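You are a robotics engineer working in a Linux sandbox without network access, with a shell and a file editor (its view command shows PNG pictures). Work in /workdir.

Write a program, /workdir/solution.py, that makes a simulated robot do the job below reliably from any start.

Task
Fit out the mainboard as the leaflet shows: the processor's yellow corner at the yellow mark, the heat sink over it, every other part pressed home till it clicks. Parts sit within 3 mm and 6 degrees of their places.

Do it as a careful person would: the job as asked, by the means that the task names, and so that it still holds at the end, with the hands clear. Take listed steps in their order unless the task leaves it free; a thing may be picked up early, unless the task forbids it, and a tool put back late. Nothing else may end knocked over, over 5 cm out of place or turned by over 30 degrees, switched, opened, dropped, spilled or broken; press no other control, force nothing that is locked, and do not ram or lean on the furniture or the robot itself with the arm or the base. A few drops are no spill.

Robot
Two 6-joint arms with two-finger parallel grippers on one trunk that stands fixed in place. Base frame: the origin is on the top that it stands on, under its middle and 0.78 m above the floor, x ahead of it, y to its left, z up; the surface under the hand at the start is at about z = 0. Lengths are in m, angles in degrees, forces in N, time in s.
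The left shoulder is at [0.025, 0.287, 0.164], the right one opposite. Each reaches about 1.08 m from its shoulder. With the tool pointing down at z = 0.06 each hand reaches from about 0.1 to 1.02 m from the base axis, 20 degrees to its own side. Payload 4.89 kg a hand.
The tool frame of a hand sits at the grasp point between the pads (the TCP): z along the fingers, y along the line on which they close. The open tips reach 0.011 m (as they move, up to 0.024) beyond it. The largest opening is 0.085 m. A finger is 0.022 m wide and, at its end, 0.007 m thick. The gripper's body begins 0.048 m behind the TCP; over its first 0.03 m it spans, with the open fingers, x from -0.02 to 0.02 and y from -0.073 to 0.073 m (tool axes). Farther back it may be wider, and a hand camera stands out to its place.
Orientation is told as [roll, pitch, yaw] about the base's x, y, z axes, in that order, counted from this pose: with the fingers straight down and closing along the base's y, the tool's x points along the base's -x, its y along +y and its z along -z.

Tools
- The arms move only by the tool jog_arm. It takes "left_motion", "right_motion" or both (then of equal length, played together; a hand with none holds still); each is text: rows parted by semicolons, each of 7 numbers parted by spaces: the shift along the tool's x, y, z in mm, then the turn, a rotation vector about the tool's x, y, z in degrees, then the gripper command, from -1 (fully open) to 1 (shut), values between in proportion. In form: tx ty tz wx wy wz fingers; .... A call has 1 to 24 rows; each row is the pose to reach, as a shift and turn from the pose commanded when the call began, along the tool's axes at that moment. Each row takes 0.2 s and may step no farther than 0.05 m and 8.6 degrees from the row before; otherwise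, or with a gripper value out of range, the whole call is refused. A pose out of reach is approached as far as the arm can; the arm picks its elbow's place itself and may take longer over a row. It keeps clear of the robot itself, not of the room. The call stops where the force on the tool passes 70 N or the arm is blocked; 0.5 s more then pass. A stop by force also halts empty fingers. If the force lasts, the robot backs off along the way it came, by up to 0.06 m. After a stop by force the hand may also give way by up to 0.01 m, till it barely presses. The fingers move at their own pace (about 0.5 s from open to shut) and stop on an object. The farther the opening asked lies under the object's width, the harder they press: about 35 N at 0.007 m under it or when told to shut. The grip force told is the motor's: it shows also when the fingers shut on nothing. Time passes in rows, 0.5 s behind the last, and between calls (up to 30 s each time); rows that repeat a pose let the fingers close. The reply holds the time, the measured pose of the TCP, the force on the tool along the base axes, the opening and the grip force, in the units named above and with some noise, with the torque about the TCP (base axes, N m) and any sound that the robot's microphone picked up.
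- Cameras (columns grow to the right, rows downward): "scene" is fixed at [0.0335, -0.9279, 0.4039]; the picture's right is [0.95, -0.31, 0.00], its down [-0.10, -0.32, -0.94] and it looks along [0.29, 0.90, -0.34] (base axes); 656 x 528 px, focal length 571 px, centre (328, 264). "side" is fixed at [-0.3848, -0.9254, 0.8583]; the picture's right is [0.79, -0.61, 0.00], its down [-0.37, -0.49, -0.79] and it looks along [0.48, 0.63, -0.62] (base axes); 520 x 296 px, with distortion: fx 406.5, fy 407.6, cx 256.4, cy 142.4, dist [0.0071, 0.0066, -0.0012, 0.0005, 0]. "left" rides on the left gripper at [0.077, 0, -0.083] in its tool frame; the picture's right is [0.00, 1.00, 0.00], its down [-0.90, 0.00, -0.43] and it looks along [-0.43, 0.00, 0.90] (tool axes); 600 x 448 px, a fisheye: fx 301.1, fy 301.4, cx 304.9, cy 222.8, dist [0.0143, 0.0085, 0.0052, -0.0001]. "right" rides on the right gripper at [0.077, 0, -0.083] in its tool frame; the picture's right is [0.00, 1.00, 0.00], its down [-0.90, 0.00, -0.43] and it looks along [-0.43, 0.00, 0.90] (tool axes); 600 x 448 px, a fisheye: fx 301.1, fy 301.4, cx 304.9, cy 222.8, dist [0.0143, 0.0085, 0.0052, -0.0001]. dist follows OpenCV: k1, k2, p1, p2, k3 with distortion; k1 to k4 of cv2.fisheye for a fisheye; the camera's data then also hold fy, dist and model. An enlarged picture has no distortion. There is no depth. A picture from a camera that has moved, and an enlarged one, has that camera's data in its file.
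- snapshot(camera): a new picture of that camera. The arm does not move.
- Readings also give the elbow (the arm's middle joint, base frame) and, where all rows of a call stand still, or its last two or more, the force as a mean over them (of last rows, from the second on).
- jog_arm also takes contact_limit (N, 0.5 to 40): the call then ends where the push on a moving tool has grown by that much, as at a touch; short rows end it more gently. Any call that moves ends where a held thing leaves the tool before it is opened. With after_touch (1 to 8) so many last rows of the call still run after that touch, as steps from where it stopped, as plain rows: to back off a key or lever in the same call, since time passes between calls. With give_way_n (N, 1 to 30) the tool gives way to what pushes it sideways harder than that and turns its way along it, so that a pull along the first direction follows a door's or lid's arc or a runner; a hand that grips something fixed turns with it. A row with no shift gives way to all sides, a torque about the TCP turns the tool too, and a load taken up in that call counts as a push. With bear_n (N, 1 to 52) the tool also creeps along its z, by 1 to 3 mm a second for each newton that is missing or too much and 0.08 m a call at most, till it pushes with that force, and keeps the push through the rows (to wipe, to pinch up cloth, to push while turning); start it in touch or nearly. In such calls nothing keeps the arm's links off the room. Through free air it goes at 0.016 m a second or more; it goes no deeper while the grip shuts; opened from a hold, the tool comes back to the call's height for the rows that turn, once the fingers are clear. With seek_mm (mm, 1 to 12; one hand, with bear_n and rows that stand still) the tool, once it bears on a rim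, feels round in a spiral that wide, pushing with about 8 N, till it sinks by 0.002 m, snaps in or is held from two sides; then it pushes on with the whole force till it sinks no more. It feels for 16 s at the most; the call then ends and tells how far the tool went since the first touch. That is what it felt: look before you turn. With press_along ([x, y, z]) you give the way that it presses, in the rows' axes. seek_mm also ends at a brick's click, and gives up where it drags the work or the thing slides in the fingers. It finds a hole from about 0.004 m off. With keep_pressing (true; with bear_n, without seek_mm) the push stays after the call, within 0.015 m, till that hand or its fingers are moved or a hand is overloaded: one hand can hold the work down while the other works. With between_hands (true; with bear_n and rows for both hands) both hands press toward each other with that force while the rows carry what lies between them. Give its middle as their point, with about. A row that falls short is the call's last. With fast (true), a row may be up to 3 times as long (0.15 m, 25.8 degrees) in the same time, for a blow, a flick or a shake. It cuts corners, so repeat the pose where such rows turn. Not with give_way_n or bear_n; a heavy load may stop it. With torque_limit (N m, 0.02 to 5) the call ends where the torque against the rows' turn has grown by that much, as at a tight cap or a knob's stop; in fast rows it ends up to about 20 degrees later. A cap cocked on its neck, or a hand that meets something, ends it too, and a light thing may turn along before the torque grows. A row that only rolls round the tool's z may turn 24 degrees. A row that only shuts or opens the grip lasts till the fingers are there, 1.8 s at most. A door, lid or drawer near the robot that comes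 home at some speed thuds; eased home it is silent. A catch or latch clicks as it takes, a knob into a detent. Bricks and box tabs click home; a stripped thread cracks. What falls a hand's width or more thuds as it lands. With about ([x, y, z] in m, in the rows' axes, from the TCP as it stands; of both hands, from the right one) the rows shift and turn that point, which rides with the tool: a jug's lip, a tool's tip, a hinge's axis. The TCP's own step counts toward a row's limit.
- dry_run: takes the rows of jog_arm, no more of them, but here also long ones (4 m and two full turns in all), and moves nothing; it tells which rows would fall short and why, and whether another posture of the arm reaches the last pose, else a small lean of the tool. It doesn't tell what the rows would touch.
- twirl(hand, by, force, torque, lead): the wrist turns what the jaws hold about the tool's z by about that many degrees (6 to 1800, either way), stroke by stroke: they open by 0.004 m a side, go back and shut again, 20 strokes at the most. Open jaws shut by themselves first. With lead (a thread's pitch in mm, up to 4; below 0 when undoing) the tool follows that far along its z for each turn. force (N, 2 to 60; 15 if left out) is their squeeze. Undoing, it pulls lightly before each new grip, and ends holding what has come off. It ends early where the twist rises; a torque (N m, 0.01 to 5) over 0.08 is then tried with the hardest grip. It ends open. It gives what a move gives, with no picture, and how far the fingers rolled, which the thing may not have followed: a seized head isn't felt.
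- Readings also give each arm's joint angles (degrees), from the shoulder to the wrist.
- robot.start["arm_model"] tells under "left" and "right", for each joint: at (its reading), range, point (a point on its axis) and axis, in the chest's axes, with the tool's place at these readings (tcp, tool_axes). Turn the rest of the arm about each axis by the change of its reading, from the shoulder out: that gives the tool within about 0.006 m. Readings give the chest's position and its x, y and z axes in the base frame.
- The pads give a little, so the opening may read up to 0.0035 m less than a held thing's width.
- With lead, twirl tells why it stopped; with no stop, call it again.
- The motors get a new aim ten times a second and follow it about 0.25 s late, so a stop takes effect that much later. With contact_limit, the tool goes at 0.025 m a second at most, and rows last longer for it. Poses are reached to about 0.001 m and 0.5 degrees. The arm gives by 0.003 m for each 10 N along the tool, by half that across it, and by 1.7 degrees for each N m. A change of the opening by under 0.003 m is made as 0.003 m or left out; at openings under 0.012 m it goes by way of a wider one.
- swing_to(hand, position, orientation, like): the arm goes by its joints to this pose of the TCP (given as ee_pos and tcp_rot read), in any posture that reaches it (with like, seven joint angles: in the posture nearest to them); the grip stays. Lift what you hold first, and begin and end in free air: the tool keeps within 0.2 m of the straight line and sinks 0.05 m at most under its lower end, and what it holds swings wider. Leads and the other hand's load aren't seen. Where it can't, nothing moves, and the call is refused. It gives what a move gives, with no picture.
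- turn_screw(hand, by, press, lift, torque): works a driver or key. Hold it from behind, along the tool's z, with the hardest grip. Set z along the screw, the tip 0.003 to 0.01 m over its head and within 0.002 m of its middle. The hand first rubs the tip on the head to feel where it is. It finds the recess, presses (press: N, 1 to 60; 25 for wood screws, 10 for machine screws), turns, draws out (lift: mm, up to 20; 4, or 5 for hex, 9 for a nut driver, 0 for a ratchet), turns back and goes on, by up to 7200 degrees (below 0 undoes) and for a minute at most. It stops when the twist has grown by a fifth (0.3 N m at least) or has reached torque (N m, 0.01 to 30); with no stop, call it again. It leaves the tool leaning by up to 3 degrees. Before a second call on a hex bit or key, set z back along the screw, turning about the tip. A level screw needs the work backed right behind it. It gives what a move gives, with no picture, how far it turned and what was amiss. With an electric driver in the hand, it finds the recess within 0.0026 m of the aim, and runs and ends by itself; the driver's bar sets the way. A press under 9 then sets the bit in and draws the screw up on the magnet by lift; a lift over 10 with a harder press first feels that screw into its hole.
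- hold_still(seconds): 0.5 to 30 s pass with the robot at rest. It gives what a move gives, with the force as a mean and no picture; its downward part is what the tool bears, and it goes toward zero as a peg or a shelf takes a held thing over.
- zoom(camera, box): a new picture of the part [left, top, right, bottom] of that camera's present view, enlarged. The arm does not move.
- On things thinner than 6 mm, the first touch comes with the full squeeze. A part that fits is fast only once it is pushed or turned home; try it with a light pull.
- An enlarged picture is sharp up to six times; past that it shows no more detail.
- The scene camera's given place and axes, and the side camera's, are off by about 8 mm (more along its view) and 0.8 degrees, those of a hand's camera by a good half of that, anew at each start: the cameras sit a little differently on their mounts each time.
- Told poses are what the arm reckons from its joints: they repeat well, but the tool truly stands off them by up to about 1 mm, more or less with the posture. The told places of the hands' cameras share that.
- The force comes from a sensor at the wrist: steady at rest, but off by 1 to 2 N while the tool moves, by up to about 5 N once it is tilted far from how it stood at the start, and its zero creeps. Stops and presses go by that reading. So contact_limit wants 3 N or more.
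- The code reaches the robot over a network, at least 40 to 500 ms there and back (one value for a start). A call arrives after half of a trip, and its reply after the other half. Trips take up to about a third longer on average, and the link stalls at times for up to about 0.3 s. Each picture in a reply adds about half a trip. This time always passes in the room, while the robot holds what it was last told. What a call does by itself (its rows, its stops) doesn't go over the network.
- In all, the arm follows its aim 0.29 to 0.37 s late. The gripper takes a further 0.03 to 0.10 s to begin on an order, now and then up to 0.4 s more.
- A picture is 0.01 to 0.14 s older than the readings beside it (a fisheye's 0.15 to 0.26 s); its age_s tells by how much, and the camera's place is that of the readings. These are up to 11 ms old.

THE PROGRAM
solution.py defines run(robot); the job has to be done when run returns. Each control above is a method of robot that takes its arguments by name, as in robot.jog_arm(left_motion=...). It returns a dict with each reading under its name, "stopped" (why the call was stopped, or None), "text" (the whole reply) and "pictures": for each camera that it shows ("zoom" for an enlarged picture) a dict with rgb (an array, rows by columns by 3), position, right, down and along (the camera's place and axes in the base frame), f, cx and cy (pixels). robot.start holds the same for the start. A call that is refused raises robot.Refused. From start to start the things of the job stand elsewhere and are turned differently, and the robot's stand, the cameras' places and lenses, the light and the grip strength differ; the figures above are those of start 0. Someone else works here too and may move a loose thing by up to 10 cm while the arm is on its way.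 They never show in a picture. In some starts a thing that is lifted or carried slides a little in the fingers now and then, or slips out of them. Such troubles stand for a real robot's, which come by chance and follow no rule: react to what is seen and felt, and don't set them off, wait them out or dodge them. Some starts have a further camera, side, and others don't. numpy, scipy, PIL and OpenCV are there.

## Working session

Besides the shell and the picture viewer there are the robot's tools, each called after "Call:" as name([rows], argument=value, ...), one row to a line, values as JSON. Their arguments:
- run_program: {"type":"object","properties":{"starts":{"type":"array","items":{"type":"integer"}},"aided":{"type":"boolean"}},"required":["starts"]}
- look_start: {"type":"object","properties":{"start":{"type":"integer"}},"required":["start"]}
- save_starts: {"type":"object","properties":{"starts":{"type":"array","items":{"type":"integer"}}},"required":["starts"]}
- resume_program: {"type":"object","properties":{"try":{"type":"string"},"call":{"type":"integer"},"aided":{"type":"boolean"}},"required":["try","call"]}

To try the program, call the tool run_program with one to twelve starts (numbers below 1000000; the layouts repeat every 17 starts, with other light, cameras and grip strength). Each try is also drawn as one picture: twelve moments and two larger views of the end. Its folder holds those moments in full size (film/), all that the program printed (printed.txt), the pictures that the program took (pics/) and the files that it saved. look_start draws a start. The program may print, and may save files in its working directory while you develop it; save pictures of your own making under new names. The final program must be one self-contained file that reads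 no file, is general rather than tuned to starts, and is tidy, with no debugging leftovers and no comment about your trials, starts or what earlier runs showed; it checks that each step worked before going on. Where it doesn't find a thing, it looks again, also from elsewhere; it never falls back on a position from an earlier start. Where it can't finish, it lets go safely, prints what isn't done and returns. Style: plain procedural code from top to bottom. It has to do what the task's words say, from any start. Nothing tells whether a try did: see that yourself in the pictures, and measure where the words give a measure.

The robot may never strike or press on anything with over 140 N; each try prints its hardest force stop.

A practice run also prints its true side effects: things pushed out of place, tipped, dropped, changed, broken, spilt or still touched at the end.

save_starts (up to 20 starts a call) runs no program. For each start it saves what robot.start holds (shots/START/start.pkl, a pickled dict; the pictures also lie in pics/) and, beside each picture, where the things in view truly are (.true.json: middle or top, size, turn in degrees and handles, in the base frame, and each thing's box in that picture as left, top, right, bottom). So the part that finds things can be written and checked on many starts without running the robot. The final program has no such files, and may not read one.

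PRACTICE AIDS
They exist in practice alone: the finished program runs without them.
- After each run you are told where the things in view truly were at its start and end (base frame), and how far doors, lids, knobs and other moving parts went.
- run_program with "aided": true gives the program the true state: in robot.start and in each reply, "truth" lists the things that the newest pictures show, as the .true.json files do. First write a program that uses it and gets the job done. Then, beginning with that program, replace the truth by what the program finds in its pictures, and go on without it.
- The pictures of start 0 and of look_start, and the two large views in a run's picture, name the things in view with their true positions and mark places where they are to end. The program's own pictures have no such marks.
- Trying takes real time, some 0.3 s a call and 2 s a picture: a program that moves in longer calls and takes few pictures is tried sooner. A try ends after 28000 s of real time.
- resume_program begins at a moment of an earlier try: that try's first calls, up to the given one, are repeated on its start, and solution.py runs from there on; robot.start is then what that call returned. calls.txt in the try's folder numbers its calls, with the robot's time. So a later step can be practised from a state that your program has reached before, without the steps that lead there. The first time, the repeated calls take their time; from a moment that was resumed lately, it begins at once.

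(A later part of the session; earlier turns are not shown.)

```bash
cd /workdir; ls; wc -l src/*.py; cat mk.sh
```

```text
__pycache__
a1.py
a2.py
a3.py
a4.py
ba.py
bak
base.py
cal_left_1.npy
cal_right_1.npy
dbg.py
dev.py
e1.py
e2.py
e3.py
e4.py
e5.py
ed.py
grid.py
lib.py
m1.py
m2.py
m3.py
meas.py
mk.sh
mock.py
mont.py
noroute.pk
p1.py
par.sh
pics
probe2.pk
probe3.pk
runs
s1.py
shots
show.sh
solution.py
src
start0
sumlog.py
sweep.py
t1.py
t10.py
t11.py
t2.py
t3.py
t4.py
t5.py
t6.py
t7.py
t8.py
t9.py
v
x_common.py
  137 src/a_geom.py
  110 src/b_fit.py
  226 src/c_arm.py
  147 src/d_things.py
  127 src/e_move.py
   95 src/f_look.py
  196 src/g_plan.py
  115 src/h_calib.py
  244 src/h_find.py
  222 src/i_handle.py
  232 src/j_job.py
 1851 total
#!/bin/bash
# mk.sh extra...  -> solution.py
cd /workdir; cat src/*.py "$@" > solution.py; python3 -m py_compile solution.py
```

```bash
cd /workdir; cat src/a_geom.py src/b_fit.py
```

```text
"""Fits out the mainboard as its leaflet shows.

Lengths are in mm, angles in degrees, poses are 4 x 4 matrices in the base frame.
"""
from functools import cache

import cv2
import numpy as np
from scipy.optimize import least_squares
from scipy.spatial import ConvexHull, cKDTree
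from scipy.spatial.transform import Rotation

# ---------------------------------------------------------------- poses

EX, EY, EZ = np.eye(3)


def unit(v):
    v = np.asarray(v, float)
    return v / (np.linalg.norm(v, axis=-1, keepdims=True) + 1e-12)


def shift(x=0.0, y=0.0, z=0.0):
    pose = np.eye(4)
    pose[:3, 3] = x, y, z
    return pose


def turn(axis, degrees):
    pose = np.eye(4)
    pose[:3, :3] = Rotation.from_rotvec(unit(axis) * degrees, degrees=True).as_matrix()
    return pose


def frame(origin, x_axis, z_axis):
    """The pose with this z axis, and its x axis as near to the given one as can be."""
    z = unit(z_axis)
    x = unit(x_axis - z * (z @ x_axis))
    pose = shift(*origin)
    pose[:3, :3] = np.column_stack([x, np.cross(z, x), z])
    return pose


def inverse(pose):
    back = np.eye(4)
    back[:3, :3] = pose[:3, :3].T
    back[:3, 3] = -pose[:3, :3].T @ pose[:3, 3]
    return back


def apply(pose, points):
    return np.asarray(points, float) @ pose[:3, :3].T + pose[:3, 3]


def from_step(step):
    """The pose for a shift (mm) and a rotation vector (degrees)."""
    pose = shift(*step[:3])
    pose[:3, :3] = Rotation.from_rotvec(step[3:], degrees=True).as_matrix()
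    return pose


def to_step(pose):
    return np.r_[pose[:3, 3], Rotation.from_matrix(pose[:3, :3]).as_rotvec(degrees=True)]


def angle_between(a, b):
    return np.degrees(np.arccos(np.clip(unit(a) @ unit(b), -1, 1)))


def heading(v):
    return np.degrees(np.arctan2(v[1], v[0]))


def wrapped(degrees, period=360.0):
    return (degrees + period / 2) % period - period / 2


# ---------------------------------------------------------------- shapes made of convex pieces


def box(x0, x1, y0, y1, z0, z1):
    return np.array([[x, y, z] for x in (x0, x1) for y in (y0, y1) for z in (z0, z1)], float)


def block(x, y, length, width, z0, z1):
    return box(x - length / 2, x + length / 2, y - width / 2, y + width / 2, z0, z1)


def cone(r0, r1, z0, z1, x=0.0, y=0.0, sides=24):
    a = np.arange(sides) * 2 * np.pi / sides
    return np.vstack([np.c_[x + r * np.cos(a), y + r * np.sin(a), np.full(sides, z)] for r, z in ((r0, z0), (r1, z1))])


def prism(outline, z0, z1):
    return np.array([[x, y, z] for x, y in outline for z in (z0, z1)], float)


def make_shape(pieces, spacing=1.0):
    """Lists each convex piece's planes, and points along its edges with the normals of the two faces there."""
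    corners = np.vstack(pieces)
    planes, rows, first = [], [], 0
    for number, piece in enumerate(pieces):
        hull = ConvexHull(piece)
        planes.append(np.unique(hull.equations.round(5), axis=0))
        for a, neighbours in enumerate(hull.neighbors):
            for k, b in enumerate(neighbours):
                n1, n2 = hull.equations[a, :3], hull.equations[b, :3]
                if b > a and n1 @ n2 < 0.9999:
                    i, j = np.delete(hull.simplices[a], k)
                    count = max(1, round(np.linalg.norm(piece[i] - piece[j]) / spacing))
                    rows += [[first + i, first + j, (n + 0.5) / count, number, *n1, *n2] for n in range(count)]
        first += len(piece)
    rows = np.array(rows)
    ends, share = rows[:, :2].astype(int), rows[:, 2:3]
    start, stop = corners[ends[:, 0]], corners[ends[:, 1]]
    return dict(pieces=pieces, corners=corners, planes=planes, ends=ends, share=share, piece=rows[:, 3].astype(int),
                points=start + share * (stop - start), along=unit(stop - start), n1=rows[:, 4:7], n2=rows[:, 7:10])


def entry_depth(planes, origins, rays):
    """How far along each ray it enters a convex piece; infinite where it misses."""
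    slope = rays @ planes[:, :3].T
    height = origins @ planes[:, :3].T + planes[:, 3]
    t = -height / np.where(np.abs(slope) < 1e-9, 1e-9, slope)
    enter = np.where(slope < 0, t, -np.inf).max(axis=1)
    leave = np.where(slope > -1e-9, t, np.inf).min(axis=1)
    return np.where((enter < leave) & (leave > 0), enter, np.inf)


def hidden(shape, pose, points, eye):
    """Which of these points the shape hides from the eye."""
    back = inverse(pose)
    points, eye = apply(back, points), apply(back, eye)
    blocked = np.zeros(len(points), bool)
    for planes in shape["planes"]:
        blocked |= entry_depth(planes, points, eye - points) < 1
    return blocked


# ---------------------------------------------------------------- pictures and fitting shapes to them


def project(view, points):
    q = apply(inverse(view["pose"]), points)
    flat = q[..., :2] / np.maximum(q[..., 2:], 1e-6)
    if "dist" in view:
        r = np.hypot(q[..., 0], q[..., 1])[..., None] + 1e-9
        theta = np.arctan2(r, q[..., 2:])
        flat = q[..., :2] / r * theta * np.polyval([*view["dist"][::-1], 1], theta ** 2)
    return flat * view["f"] + view["centre"]


def rays(view, pixels):
    """Directions, in the base frame, of the rays through these pixels of an enlarged picture."""
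    flat = (np.asarray(pixels, float) - view["centre"]) / view["f"]
    return unit(np.concatenate([flat, np.ones(flat.shape[:-1] + (1,))], axis=-1)) @ view["pose"][:3, :3].T


def on_level(view, pixels, z):
    eye, ray = view["pose"][:3, 3], rays(view, pixels)
    return eye + ray * (z - eye[2]) / ray[..., 2:]


def in_picture(view, pixels, margin=3):
    rows, columns = view["rgb"].shape[:2]
    return (pixels >= margin).all(axis=-1) & (pixels[..., 0] < columns - margin) & (pixels[..., 1] < rows - margin)


def sample(image, pixels):
    grid = pixels.reshape(pixels.shape[0], -1, 2).astype(np.float32)
    values = cv2.remap(image, grid, None, cv2.INTER_LINEAR, borderMode=cv2.BORDER_REPLICATE)
    return values.reshape(pixels.shape[:-1] + image.shape[2:])


def edge_image(view):
    """The picture on a scale on which edges between dark faces count too."""
    if "edges" not in view:
        view["edges"] = np.sqrt(cv2.GaussianBlur(view["rgb"].astype(np.float32), (0, 0), 0.9) + 8)
    return view["edges"]


def visible_edges(shape, pose, view):
    """Numbers of the shape's edge points that this picture shows."""
    eye = view["pose"][:3, 3]
    to_eye = unit(apply(inverse(pose), eye) - shape["points"])
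    facing1, facing2 = (np.sum(shape[n] * to_eye, axis=1) for n in ("n1", "n2"))
    crease = (np.sum(shape["n1"] * shape["n2"], axis=1) < 0.8) & (facing1 > 0) & (facing2 > 0) & ("outline" not in view)
    chosen = np.flatnonzero((crease | (facing1 * facing2 < 0)) & (np.abs(np.sum(shape["along"] * to_eye, axis=1)) < 0.97))
    chosen = chosen[in_picture(view, project(view, apply(pose, shape["points"][chosen])))]
    lifted = apply(pose, shape["points"][chosen] + 0.06 * unit(shape["n1"] + shape["n2"])[chosen])
    return chosen[~(hidden(shape, pose, lifted, eye) | behind(view["covers"], lifted, eye))]


def match_edges(shape, pose, view, chosen, reach):
    """Looks across each edge point, as far as reach, for the picture's edge.

    Gives the normal of the plane through the eye and the edge found, and how clear that edge is (0 to 1).
    """
    points = apply(pose, shape["points"][chosen])
    at = project(view, points)
    along = unit(project(view, points + 0.1 * shape["along"][chosen] @ pose[:3, :3].T) - at)
    across = np.c_[-along[:, 1], along[:, 0]]
    span = max(2.5, reach * view["f"] / np.median(np.linalg.norm(points - view["pose"][:3, 3], axis=1)))
    offsets = np.arange(-np.ceil(span) - 2, np.ceil(span) + 3)
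    line = at[:, None] + offsets[:, None] * across[:, None]
    profile = sum(sample(edge_image(view), line + s * along[:, None]) for s in (-2, 0, 2)) / 3
    slope = np.linalg.norm(profile[:, 2:] - profile[:, :-2], axis=2) / 2
    before, middle, after = slope[:, :-2], slope[:, 1:-1], slope[:, 2:]
    clear = np.where((middle >= before) & (middle > after), middle ** 2 / (middle ** 2 + 0.2 ** 2), 0)
    best = np.argmax(clear * np.exp(-(offsets[2:-2] / span) ** 2), axis=1)
    before, middle, after, clear = (a[np.arange(len(best)), best] for a in (before, middle, after, clear))
    fraction = np.clip(np.nan_to_num((before - after) / (2 * (before - 2 * middle + after) - 1e-9)), -0.5, 0.5)
    found = at + (offsets[2:-2][best] + fraction)[:, None] * across
    return unit(np.cross(rays(view, found), rays(view, found + along))), clear


def fit_edges(shape, pose, views, slack, reaches=(2.0, 1.2, 0.7, 0.5), axes=None):
    """Moves the shape till its edges lie on the pictures' edges.

    slack tells how far it may well be off: three shifts and three turns about the given axes (else its own).
    Gives the pose, and the share of its edges that the pictures bear out.
    """
    axes = pose if axes is None else axes
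    moved, score = np.zeros(6), 0.0
    stiffness = np.diag(1 / np.maximum(np.array(slack, float), 1e-3) ** 2)
    for reach in reaches:
        seen = []
        for view in views:
            chosen = visible_edges(shape, pose, view)
            if len(chosen) > 3:
                seen.append((chosen, *match_edges(shape, pose, view, chosen, reach),
                             np.tile(view["pose"][:3, 3], (len(chosen), 1))))
        if not seen:
            return pose, 0.0
        chosen, normals, clear, eyes = (np.concatenate(column) for column in zip(*seen))
        for _ in range(5):
            points = apply(pose, shape["points"][chosen])
            miss = np.sum(normals * (points - eyes), axis=1)
            weight = clear / (1 + (miss / (0.4 * reach)) ** 2) ** 2 * 300 * len(seen) / len(miss)
            local = normals @ axes[:3, :3]
            slopes = np.c_[local, np.radians(np.cross(apply(inverse(axes), points), local))]
            step = -np.linalg.solve(slopes.T @ (slopes * weight[:, None]) + stiffness,
                                    slopes.T @ (weight * miss) + stiffness @ moved)
            pose = axes @ from_step(step) @ inverse(axes) @ pose
            moved += step
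        score = np.mean(clear * np.exp(-(miss / (0.7 * reach)) ** 2))
    return pose, score
```

```bash
cd /workdir; cat src/c_arm.py src/d_things.py
```

```text
# ---------------------------------------------------------------- solids, to keep things clear of each other
# A solid is a box, rounded out by a radius, in one row: middle, three axes, half sizes, radius.


def solid(x0, x1, y0, y1, z0, z1, radius=0.0):
    low, high = np.array([x0, y0, z0], float), np.array([x1, y1, z1], float)
    return np.r_[(low + high) / 2, np.eye(3).ravel(), np.abs(high - low) / 2, radius]


def post(x, y, length, width, top, foot=0.0):
    return solid(x - length / 2, x + length / 2, y - width / 2, y + width / 2, foot, top)


def rod(a, b, radius):
    axes = frame(a, np.array([0.6, 0.7, 0.4]), b - a)[:3, :3].T
    return np.r_[(a + b) / 2, axes.ravel(), 0, 0, np.linalg.norm(b - a) / 2, radius]


def carried(pose, solids):
    solids = np.array(solids, float).reshape(-1, 16)
    solids[:, :3] = apply(pose, solids[:, :3])
    solids[:, 3:12] = (solids[:, 3:12].reshape(-1, 3, 3) @ pose[:3, :3].T).reshape(-1, 9)
    return solids


def grown(solids, by):
    return solids + by * np.eye(16)[15]


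def gap(first, second, enough=30.0):
    """The least distance between two sets of solids (rather too small than too large), up to enough."""
    reach1, reach2 = (np.einsum("nij,ni->nj", np.abs(s[:, 3:12].reshape(-1, 3, 3)), s[:, 12:15]) + s[:, 15:]
                      for s in (first, second))
    apart = second[None, :, :3] - first[:, None, :3]
    i, j = np.nonzero((np.abs(apart) - reach1[:, None] - reach2[None] < enough).all(axis=2))
    if len(i) == 0:
        return enough
    a, b, apart = first[i], second[j], apart[i, j]
    axes_a, axes_b = a[:, 3:12].reshape(-1, 3, 3), b[:, 3:12].reshape(-1, 3, 3)
    own = np.concatenate([axes_a, axes_b], axis=1)
    lines = np.concatenate([own, np.cross(axes_a[:, :, None], axes_b[:, None]).reshape(-1, 9, 3), apart[:, None],
                            apart[:, None] - own * (own @ apart[:, :, None])], axis=1)
    lines = unit(lines + 1e-7)
    widths = np.abs(lines @ own.transpose(0, 2, 1)) @ np.c_[a[:, 12:15], b[:, 12:15]][:, :, None]
    spaces = (np.abs(lines @ apart[:, :, None]) - widths)[:, :, 0].max(axis=1) - a[:, 15] - b[:, 15]
    return min(enough, spaces.min())


def behind(solids, points, eye):
    """Which of these points the solids hide from the eye."""
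    if len(solids) == 0 or len(points) == 0:
        return np.zeros(len(points), bool)
    sight = rod(eye, points.mean(axis=0), np.linalg.norm(points - points.mean(axis=0), axis=1).max())
    nearest = np.clip((solids[:, :3] - sight[:3]) @ sight[9:12], -sight[14], sight[14])[:, None] * sight[9:12] + sight[:3]
    solids = solids[np.linalg.norm(solids[:, :3] - nearest, axis=1) < np.linalg.norm(solids[:, 12:], axis=1) * 1.5 + sight[15]]
    axes, half = solids[:, 3:12].reshape(-1, 3, 3), np.maximum(solids[:, 12:15] + 0.85 * solids[:, 15:] - 0.4, 0)
    origin = np.einsum("nij,nj->ni", axes, eye - solids[:, :3])
    way = ((points - eye) @ axes.reshape(-1, 3).T).reshape(len(points), -1, 3) + 1e-9
    middle, spread = -origin / way, half / np.abs(way)
    enter, leave = (middle - spread).max(axis=2), (middle + spread).min(axis=2)
    return ((enter < leave) & (enter > 0) & (enter < 1)).any(axis=1)


# ---------------------------------------------------------------- the arms

HANDS = ("right", "left")
OTHER = dict(left="right", right="left")
MIRROR = dict(right=np.eye(4), left=np.diag([1.0, -1, 1, 1]))
SHOULDER = np.array([60.0, -420, 164])  # of the right arm; the left one is its mirror image
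UPPER_ARM, FOREARM, WRIST_OFFSET, WRIST, TOOL_LENGTH = 426.2, 392.0, 134.0, 100.0, 242.1
JOINT_RANGE = np.array([[-165, 165], [-90, 107], [12, 158], [-60, 265], [22, 158], [-173, 173]])
DOWN = turn(EY, 180)
WIDEST = 85.0


def joints_for(hand, tool):
    """The joint angles for this pose of the tool, or None where it is out of reach."""
    tool = MIRROR[hand] @ tool
    x, z = tool[:3, 0], tool[:3, 2]
    wrist = tool[:3, 3] - TOOL_LENGTH * z - SHOULDER
    radius = np.hypot(wrist[0], wrist[1])
    if radius < WRIST_OFFSET + 25:
        return None
    q1 = np.arctan2(wrist[1], wrist[0]) - np.arcsin(WRIST_OFFSET / radius)
    out, side = np.array([np.cos(q1), np.sin(q1), 0]), np.array([-np.sin(q1), np.cos(q1), 0])
    back = unit(np.cross(side, z))
    ahead, up = (wrist + WRIST * back) @ out, (wrist + WRIST * back)[2]
    bend = (ahead ** 2 + up ** 2 - UPPER_ARM ** 2 - FOREARM ** 2) / (2 * UPPER_ARM * FOREARM)
    if abs(bend) > 1:
        return None
    q3 = np.arccos(bend)
    q2 = np.arctan2(ahead, up) - np.arctan2(FOREARM * np.sin(q3), UPPER_ARM + FOREARM * bend)
    q = np.degrees([q1, q2, q3, q2 + q3 + np.arctan2(-back[2], -back @ out), np.arccos(np.clip(side @ z, -1, 1)),
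                    np.arctan2(np.cross(back, x) @ z, back @ x)])
    q[0] = wrapped(q[0])
    return q if (q > JOINT_RANGE[:, 0]).all() and (q < JOINT_RANGE[:, 1]).all() else None


def arm_at(hand, q):
    """The tool's pose at these joint angles, and the links as solids, from the shoulder outward."""
    q1, q2, q3, q4, q5, q6 = np.radians(q)
    out, side = np.array([np.cos(q1), np.sin(q1), 0]), np.array([-np.sin(q1), np.cos(q1), 0])
    elbow = SHOULDER + UPPER_ARM * (np.sin(q2) * out + np.cos(q2) * EZ)
    joint = elbow + FOREARM * (np.sin(q2 + q3) * out + np.cos(q2 + q3) * EZ)
    back = -np.cos(q4 - q2 - q3) * out - np.sin(q4 - q2 - q3) * EZ
    wrist = joint + WRIST_OFFSET * side - WRIST * back
    z = np.cos(q5) * side + np.sin(q5) * np.cross(back, side)
    x = np.cos(q6) * back + np.sin(q6) * np.cross(z, back)
    flip = np.diag(MIRROR[hand])[:3]
    links = [(SHOULDER, SHOULDER + 160 * side, 62), (SHOULDER + 138 * side, elbow + 138 * side, 52),
             (elbow, elbow + 160 * side, 62), (elbow, joint, 45),
             (joint - 15 * side, joint + WRIST_OFFSET * side, 44), (wrist + 125 * back, wrist, 44),
             (wrist - 25 * z, wrist + 70 * z, 44)]
    return (frame(flip * (wrist + TOOL_LENGTH * z), flip * x, flip * z),
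            np.array([rod(flip * a, flip * b, radius) for a, b, radius in links]))


def tip_ahead(opening):
    """How far the finger tips reach beyond the TCP."""
    return np.sqrt(57.15 ** 2 - (opening / 2 - 6) ** 2) - 33.15


@cache
def finger_solids(narrow, wide):
    """The room that the fingers take, in the tool's frame, while they go from one opening to the other."""
    inner, outer, tip, root = narrow / 2, wide / 2, tip_ahead(narrow), tip_ahead(wide) - 37
    solids = []
    for side in (-1, 1):
        solids += [solid(-half, half, side * inner, side * (outer + thick), back, front) for half, thick, back, front in
                   ((11, 6.5, root, tip), (7.3, 13, root, tip - 5), (17, 31, root - 20, tip - 37))]
        joint, knuckle = np.array([0, side * (outer + 24), root - 10]), np.array([0, side * (52 + wide / 7), -64 - wide / 4])
        solids += [*carried(frame(joint, EX, knuckle - joint), solid(-17, 17, -10, 10, 0, np.linalg.norm(knuckle - joint) + 9))]
    return np.array(solids)


HAND_BODY = np.array([solid(-21, 21, -46, 46, -92, -48), solid(-30, 30, -34, 34, -135, -85, 10),
                      solid(-56, -35, -25, 25, -120, -82), solid(38, 92, -20, 20, -122, -84, 4)])
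FOOT = np.array([rod(SHOULDER * [1, s, 0], SHOULDER * [1, s, z], radius)
                 for s in (-1, 1) for z, radius in ((0.05, 78), (1.1, 63))])

OWN_ROOM = 10.0  # how far the robot keeps from itself, at the least

# ---------------------------------------------------------------- talking to the robot

now = dict(clicks=0)  # the robot, its newest reply, the hand at work, and how many clicks have been heard
commanded = {}  # by hand: the pose last commanded, and how many readings bear it out
opening_asked = dict(left=WIDEST, right=WIDEST)
held = dict(left=None, right=None)  # a thing's name, and its pose in the tool's frame


def tool_of(hand):
    pose = shift(*np.array(now["reply"][hand + "_ee_pos"]) * 1000)
    pose[:3, :3] = Rotation.from_euler("xyz", now["reply"][hand + "_tcp_rot"], degrees=True).as_matrix()
    return pose @ DOWN


def joints_of(hand):
    return np.delete(np.array(now["reply"][hand + "_joint angles"], float), 2)


def opening_of(hand):
    return now["reply"][hand + "_width"] * 1000


def rows_text(hand, poses):
    steps = [to_step(inverse(aim_of(hand)) @ pose) for pose in poses]
    grip = np.clip(1 - 2 * opening_asked[hand] / WIDEST, -1, 1)
    return {hand + "_motion": "; ".join(" ".join(f"{number:.3f}" for number in [*step, grip]) for step in steps)}


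def robot_agrees(hand, poses):
    """Asks the robot whether it would follow this path to its end."""
    some = [poses[n] for n in np.unique(np.linspace(0, len(poses) - 1, 24).round().astype(int))]
    try:
        return "fall short" not in now["robot"].dry_run(**rows_text(hand, some))["text"]
    except now["robot"].Refused:
        return False


def jog(hand, poses, opening=None, **options):
    """Leads the tool through these poses, a row each. Gives why it was stopped, or None.

    Rows count from the commanded pose. That isn't told, so it is reckoned along and drawn toward the readings.
    """
    if opening is not None:
        opening_asked[hand] = opening
    while poses:
        aim, readings = commanded.get(hand, (tool_of(hand), 1))
        steps = [to_step(inverse(aim) @ pose) for pose in poses[:24]]
        steps = steps[:next((n for n, step in enumerate(steps) if np.linalg.norm(step[3:]) > 160), 24)]
        now["reply"] = now["robot"].jog_arm(**rows_text(hand, poses[:len(steps)]), **options)
        now["clicks"] += any(text.startswith("heard") and "snap" in text for text in now["reply"]["text"].splitlines())
        aim = poses[len(steps) - 1]
        miss = to_step(inverse(aim) @ tool_of(hand))
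        if now["reply"]["stopped"] or "bear_n" in options or np.abs(miss).max() > 2:
            commanded[hand] = tool_of(hand), 1
        elif np.abs(steps).max() > 1:
            commanded[hand] = between(aim, tool_of(hand), 1 / (readings + 1)), min(readings + 1, 4)
        if now["reply"]["stopped"] or np.linalg.norm(miss[:3]) > 6 or np.linalg.norm(miss[3:]) > 3:
            return now["reply"]["stopped"] or "fell short"
        poses = poses[len(steps):]
    return None


def aim_of(hand):
    return commanded.get(hand, (tool_of(hand), 1))[0]


def between(start, goal, share):
    return start @ from_step(to_step(inverse(start) @ goal) * share)


def line(start, goal, stride=40.0):
    step = to_step(inverse(start) @ goal)
    count = int(max(np.linalg.norm(step[:3]) / stride, np.linalg.norm(step[3:]) / 7)) + 1
    return [between(start, goal, (n + 1) / count) for n in range(count)]


def slide(hand, goal, stride=20.0, **options):
    return jog(hand, line(aim_of(hand), goal, stride), **options)


def set_fingers(hand, opening):
    return jog(hand, [aim_of(hand)], opening)


# ---------------------------------------------------------------- what the things look like
# A part's frame has its origin in the middle of what it rests on when it is fitted, and z up.
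# The board's frame has its origin on the bench under the processor's socket, x toward the regulators' seats.

QUARTERS = [turn(EZ, 90 * n) for n in range(4)]
HALVES = QUARTERS[::2]
CORNERS = [(x, y) for x in (-1, 1) for y in (-1, 1)]


def moved(pose, pieces):
    return [apply(pose, piece) for piece in pieces]


def finned(length, width, height, count):
    return [block(0, 0, length, width, 0, 2.4)] + [block(0, y, length, 1.5, 2.4, height)
                                                   for y in np.linspace(0.75 - width / 2, width / 2 - 0.75, count)]


def plate(x, y, length, width):
    return np.vstack([block(x, y, length, width, 0, 7), block(x, y, length - 2, width - 2, 7, 8)])


def well(x, y, length, width, foot, top, wall, chamfer=1.5):
    """Four walls round a hole, with a chamfer at its mouth."""
    a, b = length / 2, width / 2
    cut = [(0, foot), (0, top), (wall - chamfer, top), (wall, top - chamfer), (wall, foot)]
    return ([np.array([[x + u, y + s * (b - v), z] for u in (-a, a) for v, z in cut]) for s in (-1, 1)]
            + [np.array([[x + s * (a - v), y + u, z] for u in (wall - b, b - wall) for v, z in cut]) for s in (-1, 1)])


def corner_guides(x, y, length, width, foot, top, leg, wall):
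    return [box(x + u * length / 2, x + u * (length / 2 - p), y + v * width / 2, y + v * (width / 2 - q), foot, top)
            for u, v in CORNERS for p, q in ((leg, wall), (wall, leg))]


def bounds(pieces):
    return [solid(*np.c_[piece.min(axis=0), piece.max(axis=0)].ravel()) for piece in pieces]


def kind(pieces, solids=None, **more):
    shape = make_shape(pieces, max(0.8, np.ptp(np.vstack(pieces), axis=0).max() / 90))
    low, high = shape["corners"].min(axis=0), shape["corners"].max(axis=0)
    return dict(shape=shape, solids=np.array(bounds(pieces) if solids is None else solids), middle=(low + high) / 2,
                size=high - low, radius=np.linalg.norm(high - low) / 2, **more)


def card_kind(tab, rear, front, top):
    pieces = [box(-0.8, 0.8, -tab / 2, tab / 2, 0, 9), box(-0.8, 0.8, rear, front, 9, top),
              box(-15, 2.6, front, front + 2, 5, top + 12)]
    return kind(pieces, bounds(pieces + [box(-12, 0, rear + 4, front, 13, top - 10)]), front=front, top=top)


MEMORY_ROWS = (-66, -88, 66, 88)
CAPACITORS = [(-57, y) for y in range(-42, 43, 12)] + [(-140, -50), (-140, 10), (-120, 20), (-120, 30)]
CELL_CLIPS = [piece for n in range(4) for piece in
              moved(shift(-129, -26) @ turn(EZ, 45 + 90 * n), [box(10.4, 13.2, -2.5, 2.5, 12, 20)])]
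SEAT_GUIDES = (corner_guides(0, 0, 44.2, 44.2, 17, 20, 10, 2.5) + corner_guides(-115, -80, 39, 39, 12, 18, 7, 2)
               + corner_guides(65, -26, 19.1, 47.1, 12, 18, 7, 2) + corner_guides(65, 26, 19.1, 47.1, 12, 18, 7, 2))
BOARD_FITTINGS = ([block(0, 0, 44.2, 44.2, 12, 16.8), block(-115, -80, 31, 30, 12, 14)]
                  + [block(65, y, 11, 38, 12, 14) for y in (-26, 26)]
                  + [block(-78, y, 6, 7, 12, 24) for y in MEMORY_ROWS]
                  + [cone(2.5, 2.5, 12, 32, 0, y, 12) for y in (-40, 40)] + [cone(8.5, 8.5, 12, 17, -129, -26)])
BOARD_WELLS = ([(40 * u, 40 * v, 10, 10, 12, 21.4, 2.65) for u, v in CORNERS] + [(-91, -46, 11.6, 11.6, 12, 19, 3.05)]
               + [(-5, y, 139.6, 7.7, 12, 21, 2.8) for y in MEMORY_ROWS]
               + [(-95, 47, 8.2, 91, 12, 22, 3), (-135, 72, 8.2, 41, 12, 22, 3)])
HOLDER_WELLS = [(19, -4, 8.2, 91, 8, 16.5, 3), (-19, 10, 8.2, 41, 8, 16.5, 3)]
RACK_WELLS = [(0, y, 139.6, 7.7, 8, 16, 2.8) for y in (-40.5, -13.5, 13.5, 40.5)]
TRAY_WELLS = [(100, y, 11.4, 11.4, 8, 17.2, 3.35) for y in (4, -32, -68, -104)] + [(100, -143.8, 12.1, 12.1, 8, 14.6, 3.27)]


def fixture_kind(pieces, wells, more_solids=()):
    return kind(pieces + [piece for row in wells for piece in well(*row)],
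                bounds(pieces) + [post(*row[:4], row[5]) for row in wells] + list(more_solids))


KINDS = {
    "processor": kind([block(0, 0, 37.5, 37.5, 0, 1.2), block(0, 0, 36.4, 29, 1.2, 4.4),
                       prism([(-17.5, 13.5), (-6, 13.5), (-17.5, 2)], 4.4, 4.5)]),
    "regulator heat sink": kind(finned(14, 42, 24, 11), [post(0, 0, 14, 42, 24)]),
    "chipset heat sink": kind(finned(34, 34, 18, 9), [post(0, 0, 34, 34, 18)]),
    "beeper": kind([cone(7, 7, 0, 11.2), cone(7, 6.2, 11.2, 12), cone(4.55, 4.55, 12, 12.05), cone(2.4, 2.4, -4.5, 0),
                    cone(1.6, 2.4, -5.5, -4.5)], [post(0, 0, 14, 14, 12), post(0, 0, 4.8, 4.8, 0, -5.5)]),
    "coin cell": kind([cone(10, 10, 0, 3.2)]),
    "memory stick": kind([block(0, 0, 133, 1.3, 0, 9), box(-66.5, -46.5, -2.6, 2.6, 9, 35.6),
                          box(-46.5, 66.5, -2.6, 2.6, 9, 35.6)]),
    "round heat sink": kind([prism([(u * p, v * q) for u, v in CORNERS for p, q in ((48, 43), (46.5, 46.5), (43, 48))], 0, 3),
                             block(0, 0, 55.8, 55.8, 27, 30), cone(12, 12, 30, 30.1)]
                            + corner_guides(0, 0, 55.8, 55.8, 30, 35, 12, 2.4)
                            + [cone(2.9, 2.9, 3, 3.05, x, y, 12) for x in (-40, 0, 40) for y in (-40, 40)],
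                            [post(0, 0, 96, 96, 3), post(0, 0, 55.8, 55.8, 30)]
                            + bounds(corner_guides(0, 0, 55.8, 55.8, 30, 35, 12, 2.4))),
    "push pin": kind([cone(7, 7, 10, 23.2), cone(7, 6.2, 23.2, 24), cone(5.5, 7, 8, 10), cone(5.5, 5.5, 0, 8),
                      cone(2, 2, -7, 0), cone(1.1, 2, -8.5, -7)],
                     [post(0, 0, 14, 14, 24), post(0, 0, 4, 4, 0, -8.5)]),
    "fan": kind([block(0, 0, 50, 50, 0, 15), cone(23, 23, 15, 15.05), cone(9, 9, 15, 15.1)], [post(0, 0, 50, 50, 15)]),
    "blue card": card_kind(84, -68, 78.3, 58),
    "yellow card": card_kind(34, -36, 53, 54),
    "board": fixture_kind([box(-162, 92, -138, 154, 0, 8)] + BOARD_FITTINGS + SEAT_GUIDES + CELL_CLIPS
                          + [block(0, 0, 34, 34, 16.8, 17), cone(4, 4, 17, 17.1, -129, -26, 12),
                             prism([(-34, 34), (-18, 34), (-34, 18)], 12, 12.8)], BOARD_WELLS,
                          [solid(-150, 80, -114, 130, 0, 12), solid(-64, 73, 108, 132, 0, 38),
                           solid(-66, -12, -115, -104, 0, 27), *[post(x, y, 7, 7, 22) for x, y in CAPACITORS],
                           *[post(-5, y, 140, 7, 21) for y in (-99, -77, 77, 99)],
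                           *[post(x, y, 26, 26, 17) for x in (-144, 74) for y in (-109, 125)]]),
    "tray": fixture_kind([plate(45.5, -68, 155, 200)], TRAY_WELLS, [post(0, 0, 28, 28, 14.8), post(0, -58, 14, 14, 14.8)]),
    "rack": fixture_kind([plate(0, 0, 156, 112)], RACK_WELLS),
    "holder": fixture_kind([plate(0, 0, 80, 176)], HOLDER_WELLS),
    "leaflet": kind([box(0, 192, -208, 208, 0, 1.5), apply(turn(EY, 26), box(0, 1.5, -208, 208, 0, 315))],
                    [*carried(turn(EY, 25), solid(0, 16, -208, 208, 0, 325)), solid(0, 192, -208, 208, 0, 2),
                     solid(100, 192, -170, 170, 0, 200)]),
}
ROOM = np.array([solid(-150, 1200, -1500, 1200, -50, 0), solid(-45, 45, -45, 45, 0, 130),
                 solid(800, 1500, -1500, 1200, 0, 700)])
NEXT_STATION = np.array([solid(150, 800, -1500, -585, 0, 130), solid(520, 800, -1500, -640, 0, 300)])  # y from the board
LEAFLET_ZONE = carried(shift(530) @ turn(EY, 24), solid(0, 250, -350, 350, 0, 335))  # kept clear of till it is found

things = {}  # by name: kind, pose, and whether it is fitted


def solids_of(name):
    return carried(things[name]["pose"], KINDS[things[name]["kind"]]["solids"])


def middle_of(name):
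    return apply(things[name]["pose"], KINDS[things[name]["kind"]]["middle"])


def arm_solids(hand):
    tool = tool_of(hand)
    return np.vstack([arm_at(hand, joints_of(hand))[1], carried(tool, HAND_BODY), carried(tool, finger_solids(0, WIDEST))])


def in_hand(name):
    return any(load and load[0] == name for load in held.values())


def on_bench(but=()):
    """The solids of the arms' feet and of all things that aren't in a hand."""
    return np.vstack([FOOT] + [solids_of(name) for name in things if name not in but and not in_hand(name)])


def standing_about(but=()):
    """All solids that an arm has to keep clear of, apart from the arms."""
    next_station = carried(shift(y=things["board"]["pose"][1, 3] if "board" in things else 0), NEXT_STATION)
    return np.vstack([ROOM, next_station, grown(FOOT, OWN_ROOM), on_bench(but)] + [LEAFLET_ZONE] * ("leaflet" not in things))
```

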